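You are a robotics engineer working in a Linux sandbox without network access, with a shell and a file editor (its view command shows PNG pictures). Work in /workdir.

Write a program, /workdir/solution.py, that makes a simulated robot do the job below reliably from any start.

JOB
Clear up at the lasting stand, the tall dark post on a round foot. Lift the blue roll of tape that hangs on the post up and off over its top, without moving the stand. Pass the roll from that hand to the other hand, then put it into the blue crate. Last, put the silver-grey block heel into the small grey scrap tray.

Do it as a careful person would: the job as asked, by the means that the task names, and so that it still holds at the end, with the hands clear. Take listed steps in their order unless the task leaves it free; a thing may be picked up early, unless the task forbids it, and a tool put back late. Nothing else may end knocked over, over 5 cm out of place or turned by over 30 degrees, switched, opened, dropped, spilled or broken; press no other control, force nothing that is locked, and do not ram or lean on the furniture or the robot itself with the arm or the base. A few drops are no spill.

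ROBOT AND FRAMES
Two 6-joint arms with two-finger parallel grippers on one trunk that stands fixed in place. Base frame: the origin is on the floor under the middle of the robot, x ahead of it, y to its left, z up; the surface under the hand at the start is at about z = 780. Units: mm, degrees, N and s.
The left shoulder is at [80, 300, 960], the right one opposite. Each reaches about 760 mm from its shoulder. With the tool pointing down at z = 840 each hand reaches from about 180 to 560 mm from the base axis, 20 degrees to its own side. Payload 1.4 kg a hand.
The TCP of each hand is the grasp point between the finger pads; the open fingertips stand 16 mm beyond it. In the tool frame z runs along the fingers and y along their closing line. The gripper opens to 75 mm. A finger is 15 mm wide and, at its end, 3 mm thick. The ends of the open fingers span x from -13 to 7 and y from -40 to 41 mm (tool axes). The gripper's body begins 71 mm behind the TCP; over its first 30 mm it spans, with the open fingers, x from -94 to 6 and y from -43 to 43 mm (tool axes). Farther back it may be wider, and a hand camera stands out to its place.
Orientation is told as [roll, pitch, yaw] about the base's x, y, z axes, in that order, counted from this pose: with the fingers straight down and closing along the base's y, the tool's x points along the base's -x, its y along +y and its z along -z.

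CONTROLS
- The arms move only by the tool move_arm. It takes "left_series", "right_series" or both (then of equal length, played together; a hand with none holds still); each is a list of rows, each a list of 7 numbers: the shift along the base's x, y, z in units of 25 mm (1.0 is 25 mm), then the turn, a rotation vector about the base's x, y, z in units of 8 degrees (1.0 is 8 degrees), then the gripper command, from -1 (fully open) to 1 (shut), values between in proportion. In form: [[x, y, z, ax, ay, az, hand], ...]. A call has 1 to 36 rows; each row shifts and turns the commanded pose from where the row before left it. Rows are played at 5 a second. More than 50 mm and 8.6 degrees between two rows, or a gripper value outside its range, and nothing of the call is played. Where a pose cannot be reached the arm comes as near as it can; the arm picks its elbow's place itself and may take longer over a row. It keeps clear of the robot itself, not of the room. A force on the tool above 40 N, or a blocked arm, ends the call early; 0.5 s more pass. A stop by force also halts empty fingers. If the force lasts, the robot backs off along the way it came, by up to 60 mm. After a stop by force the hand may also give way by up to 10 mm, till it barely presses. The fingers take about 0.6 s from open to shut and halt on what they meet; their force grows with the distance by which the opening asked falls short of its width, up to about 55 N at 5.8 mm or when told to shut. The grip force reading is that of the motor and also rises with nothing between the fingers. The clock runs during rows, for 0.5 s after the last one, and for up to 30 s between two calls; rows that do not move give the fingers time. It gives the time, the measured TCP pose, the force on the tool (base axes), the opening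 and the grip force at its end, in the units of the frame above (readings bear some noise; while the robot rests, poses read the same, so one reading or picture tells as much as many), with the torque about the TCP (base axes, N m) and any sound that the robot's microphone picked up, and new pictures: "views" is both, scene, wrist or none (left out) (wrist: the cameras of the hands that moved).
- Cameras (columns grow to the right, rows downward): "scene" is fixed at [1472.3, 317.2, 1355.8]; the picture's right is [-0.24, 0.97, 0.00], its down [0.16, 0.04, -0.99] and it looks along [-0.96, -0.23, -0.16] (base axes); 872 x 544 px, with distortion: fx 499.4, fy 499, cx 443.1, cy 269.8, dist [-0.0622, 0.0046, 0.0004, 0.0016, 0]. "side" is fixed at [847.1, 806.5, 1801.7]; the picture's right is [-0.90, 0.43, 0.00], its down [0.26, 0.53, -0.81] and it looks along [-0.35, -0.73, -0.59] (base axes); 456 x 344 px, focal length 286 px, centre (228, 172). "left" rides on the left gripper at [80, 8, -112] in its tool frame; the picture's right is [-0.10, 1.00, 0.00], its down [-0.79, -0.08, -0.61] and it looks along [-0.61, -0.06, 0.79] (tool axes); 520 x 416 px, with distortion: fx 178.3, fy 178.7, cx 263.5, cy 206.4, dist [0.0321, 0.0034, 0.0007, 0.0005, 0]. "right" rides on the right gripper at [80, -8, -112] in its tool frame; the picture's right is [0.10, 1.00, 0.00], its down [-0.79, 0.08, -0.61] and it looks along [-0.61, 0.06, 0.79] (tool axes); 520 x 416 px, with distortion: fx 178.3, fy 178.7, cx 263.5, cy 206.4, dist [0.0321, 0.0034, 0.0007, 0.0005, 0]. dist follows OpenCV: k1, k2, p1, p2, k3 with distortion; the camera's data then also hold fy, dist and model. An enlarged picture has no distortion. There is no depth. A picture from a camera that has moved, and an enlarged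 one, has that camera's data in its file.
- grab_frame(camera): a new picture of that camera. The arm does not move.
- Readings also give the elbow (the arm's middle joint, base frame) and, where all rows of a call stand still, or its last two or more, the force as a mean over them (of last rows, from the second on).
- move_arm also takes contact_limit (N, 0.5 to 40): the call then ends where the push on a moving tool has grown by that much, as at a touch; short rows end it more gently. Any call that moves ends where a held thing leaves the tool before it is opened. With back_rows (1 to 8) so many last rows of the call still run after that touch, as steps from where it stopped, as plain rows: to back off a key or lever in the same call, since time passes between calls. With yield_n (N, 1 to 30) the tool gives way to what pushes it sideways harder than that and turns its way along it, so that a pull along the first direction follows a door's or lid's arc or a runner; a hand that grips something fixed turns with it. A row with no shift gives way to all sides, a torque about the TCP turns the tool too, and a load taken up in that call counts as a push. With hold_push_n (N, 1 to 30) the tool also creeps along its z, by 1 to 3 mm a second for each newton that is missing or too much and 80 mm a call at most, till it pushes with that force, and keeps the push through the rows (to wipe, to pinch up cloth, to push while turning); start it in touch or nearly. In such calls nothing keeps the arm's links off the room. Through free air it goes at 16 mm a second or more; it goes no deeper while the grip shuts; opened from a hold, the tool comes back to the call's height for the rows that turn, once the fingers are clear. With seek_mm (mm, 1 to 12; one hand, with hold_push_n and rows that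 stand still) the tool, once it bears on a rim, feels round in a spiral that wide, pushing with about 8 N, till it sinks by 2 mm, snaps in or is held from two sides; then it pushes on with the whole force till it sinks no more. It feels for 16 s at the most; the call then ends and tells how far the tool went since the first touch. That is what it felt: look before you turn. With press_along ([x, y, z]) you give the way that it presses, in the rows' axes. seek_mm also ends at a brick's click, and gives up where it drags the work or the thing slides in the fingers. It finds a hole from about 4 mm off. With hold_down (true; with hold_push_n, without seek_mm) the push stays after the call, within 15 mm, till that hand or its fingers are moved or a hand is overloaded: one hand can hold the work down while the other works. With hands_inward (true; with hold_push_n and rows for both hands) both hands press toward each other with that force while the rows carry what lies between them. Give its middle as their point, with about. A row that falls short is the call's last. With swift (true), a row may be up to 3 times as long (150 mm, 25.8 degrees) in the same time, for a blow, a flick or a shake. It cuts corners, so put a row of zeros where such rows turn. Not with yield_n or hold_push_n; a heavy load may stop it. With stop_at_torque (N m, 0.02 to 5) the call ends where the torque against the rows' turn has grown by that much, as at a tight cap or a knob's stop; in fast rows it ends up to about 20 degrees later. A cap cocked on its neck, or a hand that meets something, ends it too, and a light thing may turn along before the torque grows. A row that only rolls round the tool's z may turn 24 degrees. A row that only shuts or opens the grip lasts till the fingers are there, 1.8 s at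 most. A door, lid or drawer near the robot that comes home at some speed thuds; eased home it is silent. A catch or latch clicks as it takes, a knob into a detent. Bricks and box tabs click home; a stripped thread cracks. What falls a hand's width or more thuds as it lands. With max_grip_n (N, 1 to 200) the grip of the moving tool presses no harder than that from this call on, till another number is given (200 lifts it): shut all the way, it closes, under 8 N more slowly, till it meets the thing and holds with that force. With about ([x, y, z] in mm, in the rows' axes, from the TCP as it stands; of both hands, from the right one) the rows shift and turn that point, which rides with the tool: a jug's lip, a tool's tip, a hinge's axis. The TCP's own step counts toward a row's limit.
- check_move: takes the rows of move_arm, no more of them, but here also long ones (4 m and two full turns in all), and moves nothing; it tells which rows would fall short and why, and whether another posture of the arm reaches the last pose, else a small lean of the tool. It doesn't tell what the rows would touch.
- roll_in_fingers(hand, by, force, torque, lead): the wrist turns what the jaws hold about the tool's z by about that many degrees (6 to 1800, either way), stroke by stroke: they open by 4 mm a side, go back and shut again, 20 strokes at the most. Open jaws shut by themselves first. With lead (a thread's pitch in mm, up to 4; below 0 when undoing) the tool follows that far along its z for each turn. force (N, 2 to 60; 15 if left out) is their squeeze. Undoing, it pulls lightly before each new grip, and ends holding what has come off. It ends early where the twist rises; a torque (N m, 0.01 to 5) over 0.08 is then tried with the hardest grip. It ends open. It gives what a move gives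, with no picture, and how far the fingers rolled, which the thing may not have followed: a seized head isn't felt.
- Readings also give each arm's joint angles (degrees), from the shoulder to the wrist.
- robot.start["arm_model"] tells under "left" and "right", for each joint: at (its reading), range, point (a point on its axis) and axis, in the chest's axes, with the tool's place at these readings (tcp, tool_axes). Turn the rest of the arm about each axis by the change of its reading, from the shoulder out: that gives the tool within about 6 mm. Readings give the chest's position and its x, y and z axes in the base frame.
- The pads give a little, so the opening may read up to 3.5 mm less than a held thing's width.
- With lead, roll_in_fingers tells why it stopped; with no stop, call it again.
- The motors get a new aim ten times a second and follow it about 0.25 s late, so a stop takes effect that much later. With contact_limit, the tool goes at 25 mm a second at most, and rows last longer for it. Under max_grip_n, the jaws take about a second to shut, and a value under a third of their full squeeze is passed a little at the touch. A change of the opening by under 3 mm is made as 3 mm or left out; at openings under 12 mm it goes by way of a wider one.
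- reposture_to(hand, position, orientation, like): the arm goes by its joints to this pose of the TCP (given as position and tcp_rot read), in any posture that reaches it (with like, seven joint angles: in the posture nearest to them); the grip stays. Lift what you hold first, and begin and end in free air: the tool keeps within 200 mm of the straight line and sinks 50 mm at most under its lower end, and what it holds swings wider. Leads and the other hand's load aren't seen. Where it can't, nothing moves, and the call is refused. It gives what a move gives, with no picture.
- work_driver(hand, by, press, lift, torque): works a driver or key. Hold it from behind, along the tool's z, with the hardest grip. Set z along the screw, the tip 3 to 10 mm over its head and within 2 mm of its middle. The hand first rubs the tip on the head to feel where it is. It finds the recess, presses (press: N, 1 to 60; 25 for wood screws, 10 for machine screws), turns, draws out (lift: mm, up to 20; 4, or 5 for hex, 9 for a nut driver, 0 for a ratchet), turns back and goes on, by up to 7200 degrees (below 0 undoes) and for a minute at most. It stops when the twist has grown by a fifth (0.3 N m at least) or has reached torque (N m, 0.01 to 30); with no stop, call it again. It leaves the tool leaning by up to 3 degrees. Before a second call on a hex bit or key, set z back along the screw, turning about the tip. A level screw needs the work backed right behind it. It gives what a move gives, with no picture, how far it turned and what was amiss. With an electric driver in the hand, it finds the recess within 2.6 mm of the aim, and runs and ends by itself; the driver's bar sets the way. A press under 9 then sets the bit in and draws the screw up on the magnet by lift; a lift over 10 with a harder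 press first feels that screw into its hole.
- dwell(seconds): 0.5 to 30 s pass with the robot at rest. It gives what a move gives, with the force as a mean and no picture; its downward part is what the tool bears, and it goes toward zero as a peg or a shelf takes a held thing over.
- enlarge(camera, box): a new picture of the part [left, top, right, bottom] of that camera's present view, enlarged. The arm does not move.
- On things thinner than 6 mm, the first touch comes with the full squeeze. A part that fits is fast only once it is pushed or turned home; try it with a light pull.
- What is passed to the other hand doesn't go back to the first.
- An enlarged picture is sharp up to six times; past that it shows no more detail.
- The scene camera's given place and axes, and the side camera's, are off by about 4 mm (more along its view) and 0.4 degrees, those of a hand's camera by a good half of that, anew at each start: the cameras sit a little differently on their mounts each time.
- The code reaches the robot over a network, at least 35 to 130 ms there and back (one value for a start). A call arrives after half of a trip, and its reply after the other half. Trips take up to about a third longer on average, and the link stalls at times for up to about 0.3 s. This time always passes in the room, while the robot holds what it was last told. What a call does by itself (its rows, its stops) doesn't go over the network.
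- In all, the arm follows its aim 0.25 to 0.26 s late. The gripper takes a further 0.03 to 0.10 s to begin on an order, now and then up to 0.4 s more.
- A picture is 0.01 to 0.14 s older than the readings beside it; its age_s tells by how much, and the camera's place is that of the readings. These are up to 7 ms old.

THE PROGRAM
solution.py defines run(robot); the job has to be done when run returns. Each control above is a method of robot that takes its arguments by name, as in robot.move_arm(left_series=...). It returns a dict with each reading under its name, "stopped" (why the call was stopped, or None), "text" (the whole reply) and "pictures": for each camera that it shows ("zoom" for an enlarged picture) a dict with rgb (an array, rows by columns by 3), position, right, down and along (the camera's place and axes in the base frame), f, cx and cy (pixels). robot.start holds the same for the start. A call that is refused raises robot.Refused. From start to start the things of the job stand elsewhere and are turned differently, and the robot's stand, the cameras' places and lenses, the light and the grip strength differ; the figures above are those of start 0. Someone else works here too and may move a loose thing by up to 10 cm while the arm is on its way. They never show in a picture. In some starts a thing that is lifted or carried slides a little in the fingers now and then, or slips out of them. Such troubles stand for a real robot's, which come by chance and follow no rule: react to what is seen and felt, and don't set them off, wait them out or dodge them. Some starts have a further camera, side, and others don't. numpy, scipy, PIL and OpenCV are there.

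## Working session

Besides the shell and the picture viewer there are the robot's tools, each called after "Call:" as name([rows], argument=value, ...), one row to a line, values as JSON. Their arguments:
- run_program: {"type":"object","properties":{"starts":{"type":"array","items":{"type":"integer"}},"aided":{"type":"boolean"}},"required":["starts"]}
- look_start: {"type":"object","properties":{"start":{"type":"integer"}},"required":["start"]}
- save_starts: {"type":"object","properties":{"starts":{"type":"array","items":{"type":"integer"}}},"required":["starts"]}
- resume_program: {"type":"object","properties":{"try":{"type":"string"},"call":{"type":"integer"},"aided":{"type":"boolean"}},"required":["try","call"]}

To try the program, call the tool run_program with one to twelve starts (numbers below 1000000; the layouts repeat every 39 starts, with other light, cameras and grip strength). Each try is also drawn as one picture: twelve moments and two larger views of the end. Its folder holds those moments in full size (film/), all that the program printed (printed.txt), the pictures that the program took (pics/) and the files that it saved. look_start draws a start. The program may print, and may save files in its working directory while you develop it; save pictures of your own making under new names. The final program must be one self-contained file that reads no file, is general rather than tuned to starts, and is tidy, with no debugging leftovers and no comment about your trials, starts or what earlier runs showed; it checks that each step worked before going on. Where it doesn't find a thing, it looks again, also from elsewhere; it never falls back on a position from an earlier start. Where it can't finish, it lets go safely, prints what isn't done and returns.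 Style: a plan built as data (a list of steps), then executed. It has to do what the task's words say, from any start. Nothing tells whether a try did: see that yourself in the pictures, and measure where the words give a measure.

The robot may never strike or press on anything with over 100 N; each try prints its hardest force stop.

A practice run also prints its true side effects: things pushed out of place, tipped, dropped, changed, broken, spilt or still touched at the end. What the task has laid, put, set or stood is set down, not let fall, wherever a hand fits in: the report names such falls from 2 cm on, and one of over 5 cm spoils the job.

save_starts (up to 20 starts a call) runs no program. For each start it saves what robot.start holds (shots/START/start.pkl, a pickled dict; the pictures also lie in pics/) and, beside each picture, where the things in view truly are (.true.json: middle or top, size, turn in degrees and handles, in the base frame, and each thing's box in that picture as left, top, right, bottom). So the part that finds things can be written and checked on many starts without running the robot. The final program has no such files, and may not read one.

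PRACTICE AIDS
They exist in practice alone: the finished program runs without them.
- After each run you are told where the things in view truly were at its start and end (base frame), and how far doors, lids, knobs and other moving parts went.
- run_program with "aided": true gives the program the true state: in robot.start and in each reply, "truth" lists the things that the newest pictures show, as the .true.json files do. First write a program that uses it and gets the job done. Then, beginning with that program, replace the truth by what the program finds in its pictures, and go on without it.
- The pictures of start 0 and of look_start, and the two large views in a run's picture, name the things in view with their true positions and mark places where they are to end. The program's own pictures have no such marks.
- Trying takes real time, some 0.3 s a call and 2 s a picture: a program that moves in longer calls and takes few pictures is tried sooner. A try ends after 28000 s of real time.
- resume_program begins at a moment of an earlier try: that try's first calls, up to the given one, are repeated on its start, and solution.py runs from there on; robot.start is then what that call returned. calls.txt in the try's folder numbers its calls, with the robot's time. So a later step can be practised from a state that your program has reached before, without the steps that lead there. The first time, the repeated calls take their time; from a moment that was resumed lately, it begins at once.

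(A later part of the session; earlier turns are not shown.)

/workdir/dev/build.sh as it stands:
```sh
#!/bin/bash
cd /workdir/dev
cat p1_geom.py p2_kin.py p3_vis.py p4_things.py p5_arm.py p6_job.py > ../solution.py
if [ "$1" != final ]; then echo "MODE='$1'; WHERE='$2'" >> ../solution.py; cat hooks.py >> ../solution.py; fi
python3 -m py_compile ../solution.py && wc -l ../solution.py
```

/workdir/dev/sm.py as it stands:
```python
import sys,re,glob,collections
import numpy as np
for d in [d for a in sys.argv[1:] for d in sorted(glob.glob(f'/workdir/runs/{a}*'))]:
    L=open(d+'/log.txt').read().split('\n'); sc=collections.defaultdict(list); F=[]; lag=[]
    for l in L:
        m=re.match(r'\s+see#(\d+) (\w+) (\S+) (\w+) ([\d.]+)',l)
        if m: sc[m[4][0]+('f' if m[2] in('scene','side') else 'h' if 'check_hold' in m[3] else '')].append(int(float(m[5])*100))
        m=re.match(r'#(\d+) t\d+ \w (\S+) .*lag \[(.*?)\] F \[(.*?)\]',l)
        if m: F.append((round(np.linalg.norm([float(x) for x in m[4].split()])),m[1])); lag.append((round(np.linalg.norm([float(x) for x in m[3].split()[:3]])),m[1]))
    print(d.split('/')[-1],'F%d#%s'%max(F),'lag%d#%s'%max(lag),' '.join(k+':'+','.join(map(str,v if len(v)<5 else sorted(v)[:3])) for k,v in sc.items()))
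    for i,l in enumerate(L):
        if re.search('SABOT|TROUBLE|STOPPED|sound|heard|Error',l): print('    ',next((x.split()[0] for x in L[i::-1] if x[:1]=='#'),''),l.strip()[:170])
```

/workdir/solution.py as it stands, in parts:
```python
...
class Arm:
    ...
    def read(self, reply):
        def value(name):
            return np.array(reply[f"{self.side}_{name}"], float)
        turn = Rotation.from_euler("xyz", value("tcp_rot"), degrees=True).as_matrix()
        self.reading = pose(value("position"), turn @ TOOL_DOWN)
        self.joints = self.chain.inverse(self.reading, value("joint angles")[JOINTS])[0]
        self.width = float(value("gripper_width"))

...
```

```bash
cd /workdir/dev; export OMP_NUM_THREADS=1; python3 sm.py 024 | cut -c1-190; n=$(grep -n "has slid" ../runs/024_start437/log.txt | head -1 | cut -d: -f1); sed -n "$((n-9)),$((n+8))p" ../runs/024_start437/log.txt | cut -c1-190
```

```text
024_start429 F8#51 lag16#138 Cf:63,64,68 Rf:84,84,67 Pf:62 C:75,63,81 R:74,80,81 Rh:76,85,85 Ph:64,60,69 Tf:21,32,41 T:64,72,78 Hf:88,82 H:37,40,43 Hh:82,80,83
024_start430 F6#45 lag15#90 Cf:71,72,82 Rf:71,78,88 Pf:43 C:82,68,86 R:75,83,84 Rh:81,81,85 Ph:68,64,65 Tf:68,83 T:75,75,76 Hf:90,74 H:79,80,81 Hh:80,81,84
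024_start431 F5#66 lag14#136 Cf:75,75,80 Rf:73,78,89 Pf:46 C:73,65,76 R:78,80,81 Rh:76,80,82 Ph:68,63,63 Tf:34,45,47 T:81,74,71 Hf:87,75 H:77,79,79 Hh:83,81,75
024_start432 F8#82 lag17#87 Cf:73,74,81 Rf:86,87,73 Pf:56 C:77,71,79 R:76,83,86 Rh:84,85,85 Ph:62,60,68 Tf:40,52,53 T:80,80,76 Hf:85,79 H:80,82,82 Hh:82,82,79
024_start433 F7#60 lag14#88 Cf:57,60,67 Rf:82,82,66 Pf:61 C:78,65,87 R:76,81,82 Rh:81,84,86 Ph:68,63,64 Tf:35,39,40 T:76,73,73 Hf:92,79 H:77,78,80 Hh:79,78,78
024_start434 F11#87 lag30#87 Cf:83,83,89 Rf:83,87,78 Pf:59 C:74,65,75 R:81,83,85 Rh:86,86,87 Ph:67,64,64 Tf:76,75 T:78,62,70 Hf:86,80 H:78,81,84 Hh:81,82,84
024_start435 F10#59 lag15#126 Cf:83,84,87 Rf:70,81,73 Pf:53 C:82,65,72 R:72,83,83 Rh:81,87,87 Ph:63,65,65 Tf:64,75 T:86,75,74 Hf:80,74 H:20,76,78 Hh:81,80,78
     #104 TROUBLE the heel isn't where it was
024_start436 F6#60 lag13#89 Cf:60,61,69 Rf:82,84,71 Pf:56 C:78,67,74 R:76,79,82 Rh:76,83,84 Ph:67,63,63 Tf:27,36,41 T:78,73,73 Hf:86,80 H:71,80,80 Hh:80,79,80
024_start437 F6#79 lag15#95 Cf:74,75,82 Rf:79,83,86 Pf:55 C:78,67,84 R:79,82,82 Rh:83,85,86 Ph:66,64,66 Tf:66,83 T:83,75,73 Hf:90,76 H:80,81,84 Hh:84,83,80
     #74 TROUBLE the roll has slid in the fingers
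024_start438 F8#86 lag16#85 Cf:78,78,83 Rf:80,82,82 Pf:52 C:71,64,76 R:81,82,83 Rh:80,84,84 Ph:66,66,63 Tf:72,88 T:79,69,75 Hf:89,74 H:70,76,79 Hh:77,80,76
#66 t131 r slide<let_go<hand_over 3 [ 441.8 -175.2  956.2] lag [-2.  -0.8  1.4 -0.3  0.1  0.1] F [ 2.8  1.2 -2.7] w 55.5
#67 t132 l hand_over<carry_out<run 0 [496.  -30.8 944.1] lag [ 2.9 -0.4  1.3 -0.3 -0.3  0.6] F [-3.1  2.3  0.2] w 17.1
#69 t142 r travel<travel<fold 40 [ 320.  -300.6 1013.3] lag [-0.3  0.5  2.6  0.6 -0.1 -0.2] F [ 0.9  0.3 -0.8] w 55.5
  see#70 left check_hold<calibrate_by_load<carry_out ROLL 0.85 [483.9 -76.5 935.7] n [0.08, 0.08, 0.99] d [ 3.  -2.2 -1.   0.1 -1.1  0.5]
  offset left [ 1.7  1.6 -1.8  2.2  3.2 -4.1]
  see#71 scene sight<calibrate_by_load<carry_out ROLL 0.86 [492.8 -73.9 933.8] n [0.08, 0.08, 0.99] d [ 8.8  2.6 -1.9 -0.2 -0.3 -2.3]
  see#72 left check_hold<set_down<put_into ROLL 0.87 [486.3 -75.1 935.1] n [0.08, 0.08, 0.99] d [ 0.  -0.1  0.  -0.  -0.  -0. ]
#74 t154 l travel<travel<set_down 36 [583.6 283.2 872.7] lag [ 2.6  2.3 -0.1  0.  -0.6  0.7] F [-2.3 -0.3 -0.1] w 15.6
  see#75 left check_hold<set_down<put_into ROLL 0.87 [617.2 251.3 857.7] n [-0.07, -0.07, 1.0] d [ 0.5  0.5 -1.7  3.8 -4.9  7.8]
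TROUBLE the roll has slid in the fingers
#76 t156 l regroup<carry_out<run 0 [583.6 283.3 872.6] lag [ 2.6  2.2  0.   0.  -0.6  0.7] F [-1.2  0.6  0.7] w 15.6
#77 t157 r regroup<carry_out<run 0 [ 320.1 -300.6 1013.8] lag [-0.4  0.5  2.1  0.6 -0.1 -0.2] F [ 0.6  0.3 -1.4] w 55.5
  see#78 left check_hold<set_down<put_into ROLL 0.87 [617.1 251.5 857.4] n [-0.07, -0.07, 1.0] d [-0.1  0.1 -0.2  0.   0.  -0.1]
#79 t160 l travel<travel<set_down 6 [582.6 285.2 873.2] lag [ 4.8  1.2  1.8 -0.3 -0.7  0.4] F [-5.4  0.3 -1.1] w 15.6
  see#80 left check_hold<set_down<put_into ROLL 0.86 [614.6 252.2 857.6] n [0.01, -0.01, 1.0] d [-0.   0.   0.2  0.  -0.1  0. ]
  see#81 scene sight<spot<check_place CRATE 0.74 [593.  253.5 945.3] n [0.01, 0.01, 1.0] d [ 2.7 -2.2 -7.7 -0.2  0.4  2.5]
#82 t163 l slide<set_down<put_into 4 [589.2 286.8 859.5] lag [ 3.1  0.6 -1.1 -0.5 -0.5  0.3] F [ 0.2 -0.5  0.6] w 15.6
#83 t164 l slide<set_down<put_into 4 [586.6 286.4 842.6] lag [ 4.1  0.6 -1.  -0.3 -0.8  0.3] F [-0.6  0.1  0.7] w 15.6
```

```bash
cd /workdir/dev; export OMP_NUM_THREADS=1; grep -n "^#7[0-9] \|^#8[0-9] \|^#9[01] \|see#7\|see#8\|see#9[0-2] \|offset left" ../runs/024_start434/log.txt | cut -c1-185; echo; grep -n "HEEL" ../runs/024_start429/log.txt | cut -c1-170
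```

```text
7:  see#7 scene sight<search<survey_with ROLL 0.87 [ 571.7 -340.4 1237.9] n [0.45, 0.48, -0.75] d [12.6 10.6  5.5 -0.2 -0.5  0.8]
8:  see#8 scene sight<survey_with<survey POST 0.59 [ 572.4 -342.7 1283.7] n [0.01, 0.01, 1.0] d [ 3.4  0.7  0.8 -0.6  0.5 -0. ]
11:  offset left [ 0.6 -3.5  3.9 -4.4  1.4 -0.6]
15:  offset left [ 0.3 -3.1  3.8 -5.2  0.6 -0.8]
76:  see#70 left check_hold<calibrate_by_load<carry_out ROLL 0.86 [519.9 -17.4 948. ] n [0.0, 0.05, 1.0] d [ 0.4  0.5 -1.   0.1 -0.   0.3]
77:  offset left [ 0.4 -3.3  4.  -5.3  0.6 -0.8]
78:  see#71 scene sight<calibrate_by_load<carry_out ROLL 0.78 [517.  -18.2 949.4] n [0.0, 0.05, 1.0] d [-2.9 -0.8  1.4 -0.1 -0.1 -5.1]
79:  see#72 left check_hold<set_down<put_into ROLL 0.87 [519.  -17.6 948.4] n [-0.0, 0.05, 1.0] d [-0.   0.1 -0.   0.   0.   0. ]
80:#73 t141 l travel<travel<set_down 28 [638.9 289.6 865.5] lag [ 3.5  2.  -1.  -0.2 -0.7  0.5] F [-3.8 -0.4 -0.1] w 16.5
81:  see#74 left check_hold<set_down<put_into ROLL 0.86 [669.  251.5 853.7] n [0.01, -0.01, 1.0] d [ 0.2 -0.6  0.7  0.1 -0.3  0.7]
82:  see#75 scene sight<spot<check_place CRATE 0.83 [644.4 250.6 949.6] n [0.0, 0.0, 1.0] d [ 1.3 -7.8  3.4  0.7  0.2  4. ]
83:#76 t143 l slide<set_down<put_into 5 [642.4 293.9 848.1] lag [ 3.8  0.7 -3.2 -0.  -0.8  0.2] F [0.3 0.1 0.7] w 16.5
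84:#77 t145 l slide<set_down<put_into 4 [642.3 293.5 828.3] lag [ 4.3 -0.2  0.7  0.1 -0.8  0.1] F [ 1.6 -0.9  0.3] w 16.5
85:#78 t146 l slide<set_down<put_into 2 [642.9 292.3 825.3] lag [ 4.1  0.1 -2.5  0.2 -0.7  0. ] F [-1.1  0.7  0.5] w 16.5
86:#79 t147 l lower_till_borne<set_down<put_into 1 [642.9 292.8 821.3] lag [ 4.2 -0.4 -2.4  0.2 -0.7  0. ] F [ 0.  -0.1  0.5] w 16.5
87:#80 t148 l lower_till_borne<set_down<put_into 1 [642.8 292.5 817.7] lag [ 4.3 -0.1 -2.7  0.2 -0.7  0. ] F [-1.5  0.3  0.7] w 16.5
88:#81 t149 l lower_till_borne<set_down<put_into 1 [644.6 292.7 816.4] lag [ 2.5 -0.3 -5.3  0.2 -0.3 -0.1] F [-2.3  0.6  1.2] w 16.5
89:#82 t150 l lower_till_borne<set_down<put_into 1 [646.8 292.4 816.3] lag [ 0.2 -0.  -9.   0.2  0.3 -0. ] F [0.1 0.4 1.5] w 16.5
90:#83 t151 l lower_till_borne<set_down<put_into 1 [648.1 292.3 816.4] lag [ -1.1  -0.  -13.    0.2   0.7  -0. ] F [-2.8  0.9  2.7] w 16.5
91:#84 t152 l lower_till_borne<set_down<put_into 1 [650.6 292.4 816.6] lag [ -3.7  -0.1 -16.9   0.3   1.4  -0.1] F [ 0.3 -0.1  3.3] w 16.5
92:#85 t153 l lower_till_borne<set_down<put_into 1 [651.9 292.2 816.7] lag [ -5.1   0.1 -20.9   0.2   1.7  -0.1] F [-3.4  0.6  5.6] w 16.5
93:#86 t154 l lower_till_borne<set_down<put_into 1 [654.2 292.5 817. ] lag [ -7.5  -0.2 -25.    0.3   2.4  -0.1] F [-1.1  0.7  5.8] w 16.5
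94:#87 t155 l lower_till_borne<set_down<put_into 1 [656.1 291.9 817. ] lag [ -9.5   0.4 -28.8   0.2   3.   -0. ] F [-7.7  0.1  8.3] w 16.5
95:#88 t156 l lower_till_borne<set_down<put_into 1 [656.4 291.8 817.4] lag [ -9.8   0.5 -22.2   0.3   3.    0. ] F [-3.3  1.6  3.3] w 16.5
96:#89 t158 l set_opening<let_go<set_down 0 [653.1 292.3 810.8] lag [ -6.3  -0.  -15.8   0.2   2.1  -0.1] F [-2.   0.4  2.5] w 40.5
97:#90 t159 l slide<let_go<set_down 3 [649.1 292.7 809.6] lag [ 1.5 -0.9  5.6  0.  -0.  -0.1] F [-1.8  0.3 -2.4] w 40.5
98:#91 t161 l slide<let_go<set_down 5 [654.8 291.8 842.3] lag [ 3.6 -1.  12.5 -0.1 -1.4 -0. ] F [-0.3 -0.3 -2.2] w 40.5

116:  see#108 scene search<spot<find HEEL 0.88 [ 541.5 -136.4  813.8] n [0.01, 0.01, 1.0] d [ 3.6  2.9  1.8 -0.6  0.5  4.9]
117:  see#109 scene sight<search<spot HEEL 0.82 [ 548.  -130.6  818.1] n [-0.0, 0.0, 1.0] d [ 6.5  5.8  4.3 -0.1 -0.1 -0.5]
119:  see#111 right sight<spot<find HEEL 0.81 [ 547.1 -127.2  811.7] n [0.02, 0.0, 1.0] d [-1.   3.3 -6.5 -0.1  1.1  0.9]
122:  see#114 right sight<spot<grasp HEEL 0.80 [ 543.7 -130.5  813.6] n [0.01, 0.01, 1.0] d [-3.4 -3.2  1.9 -0.4  0.6 -1.9]
126:  see#118 right sight<spot<grasp HEEL 0.81 [ 545.1 -133.7  811.9] n [0.0, 0.0, 1.0] d [ 1.5 -3.2 -1.6 -0.3  0.3  0.7]
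131:  see#123 right sight<grasp<pick_up HEEL 0.81 [ 545.6 -135.   811. ] n [0.0, -0.01, 1.0] d [ 0.5 -1.4 -1.   0.4  0.2 -4.3]
133:  see#125 right check_hold<pick_up<put_into HEEL 0.82 [ 542.9 -136.7  841.1] n [0.03, 0.01, 1.0] d [ 0.2  0.1 -0.4 -0.1 -0.  -1.1]
134:  see#126 right check_hold<set_down<put_into HEEL 0.80 [ 543.2 -136.9  840.9] n [0.04, 0.01, 1.0] d [ 0.4 -0.2 -0.2  0.1  0.4 -0.6]
136:  see#128 right check_hold<set_down<put_into HEEL 0.83 [460.4  65.  871.5] n [-0.0, -0.01, 1.0] d [ 0.1 -0.3  0.4 -0.1 -0.4  0.4]
152:  see#144 right sight<spot<put_into HEEL 0.40 [461.4  63.8 809.3] n [-0.02, 0.06, 1.0] d [-1.5 -0.4  0.5 -3.5 -0.9  5.7]
153:  see#145 right search<spot<put_into HEEL 0.43 [407.1  52.1 812.8] n [-0.13, 0.03, 0.99] d [ 5.2 -2.7  0.8 -1.6 -7.2 -0.3]
154:  see#146 right sight<search<spot HEEL 0.37 [406.8  52.1 813. ] n [-0.09, 0.07, 0.99] d [-0.3  0.   0.1 -3.7 -5.5 -1.3]
156:  see#148 right sight<spot<find HEEL 0.84 [467.9  61.6 811.6] n [0.13, -0.04, 0.99] d [ 5.1 -2.6  2.7  2.9  7.2  7.1]
```

```bash
cd /workdir/dev; export OMP_NUM_THREADS=1; ./build.sh final; cd ..; awk 'length>120' solution.py | wc -l; grep -n -i "open(\|pickle\|imwrite\|truth\|trial\|start [0-9]\|debug\|todo\|earlier" solution.py; grep -n "print(" solution.py; python3 - <<'E'
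import ast,re,collections
s=open('/workdir/solution.py').read(); t=ast.parse(s)
words=collections.Counter(re.findall(r'[A-Za-z_]\w*',s))
defs=set()
for n in ast.walk(t):
    if isinstance(n,(ast.FunctionDef,ast.ClassDef)): defs.add(n.name)
    elif isinstance(n,ast.Name) and isinstance(n.ctx,ast.Store): defs.add(n.id)
    elif isinstance(n,ast.Attribute) and isinstance(n.ctx,ast.Store): defs.add(n.attr)
    elif isinstance(n,ast.alias): defs.add((n.asname or n.name).split('.')[0])
print('used once:',[d for d in defs if words[d]==1])
for f in ast.walk(t):
    if isinstance(f,ast.FunctionDef):
        st={n.id for n in ast.walk(f) if isinstance(n,ast.Name) and isinstance(n.ctx,ast.Store)}|{a.arg for a in f.args.args}
        ld={n.id for n in ast.walk(f) if isinstance(n,ast.Name) and isinstance(n.ctx,ast.Load)}
        if st-ld-{'_','self'}: print(f.name,st-ld-{'_','self'})
E
cp solution.py dev/old4/final.py; md5sum solution.py
```

```text
1600 ../solution.py
0
881:                T, truth = self.chain.forward(joints + x[:6]) @ seen, moved(known.T, errors[id(known)])
882:                lean = np.cross(truth[:3, 2], T[:3, 2]) * np.sign(truth[:3, 2] @ T[:3, 2])
883:                parts.append(weight @ np.concatenate([place(T) - place(truth), np.degrees(lean)]))
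996:                trials = np.concatenate([elite, rng.normal(elite.mean(0), spread, (40, 2, 6))])
997:                trials = np.clip(trials, self.chain.low + 4, self.chain.high - 4)
998:                elite = trials[np.argsort(cost(trials))[:6]]
1585:            print(f"{step.text}: {trouble}")
1598:            print("Not done:", "; ".join(left.text for left in PLAN[index:]))
1600:    print("Done: the roll is in the crate and the heel in the tray.")
used once: []
best_shifts {'score'}
can_be {'T'}
starts {'view'}
starts {'view'}
4afe4d35383bd201614a50827530bb79  solution.py
```

```bash
cd /workdir/dev; export OMP_NUM_THREADS=1; sed -i 's/\btruth\b/there/g' p5_arm.py; ./build.sh final; awk 'length>120' ../solution.py | wc -l; sed -n 878,886p ../solution.py; cp p*.py old4/; cp ../solution.py old4/final.py; md5sum ../solution.py
```

```text
1600 ../solution.py
0
            parts = [x[:6] / JOINT_DOUBT, gap(*self.chain.forward(np.array([HANGING, HANGING + x[:6]]))) / TOOL_DOUBT]
            parts += [errors[key] / anchors[key].doubt for key in anchors]
            for known, joints, seen, weight in self.sightings:
                T, there = self.chain.forward(joints + x[:6]) @ seen, moved(known.T, errors[id(known)])
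                lean = np.cross(there[:3, 2], T[:3, 2]) * np.sign(there[:3, 2] @ T[:3, 2])
                parts.append(weight @ np.concatenate([place(T) - place(there), np.degrees(lean)]))
            return np.concatenate(parts)
        self.offset = least_squares(misfit, np.zeros(6 + 6 * len(anchors)), loss="soft_l1", f_scale=2).x[:6]
        return self.T @ in_tool
b002083e1bfd579e111030783fb09454  ../solution.py
```

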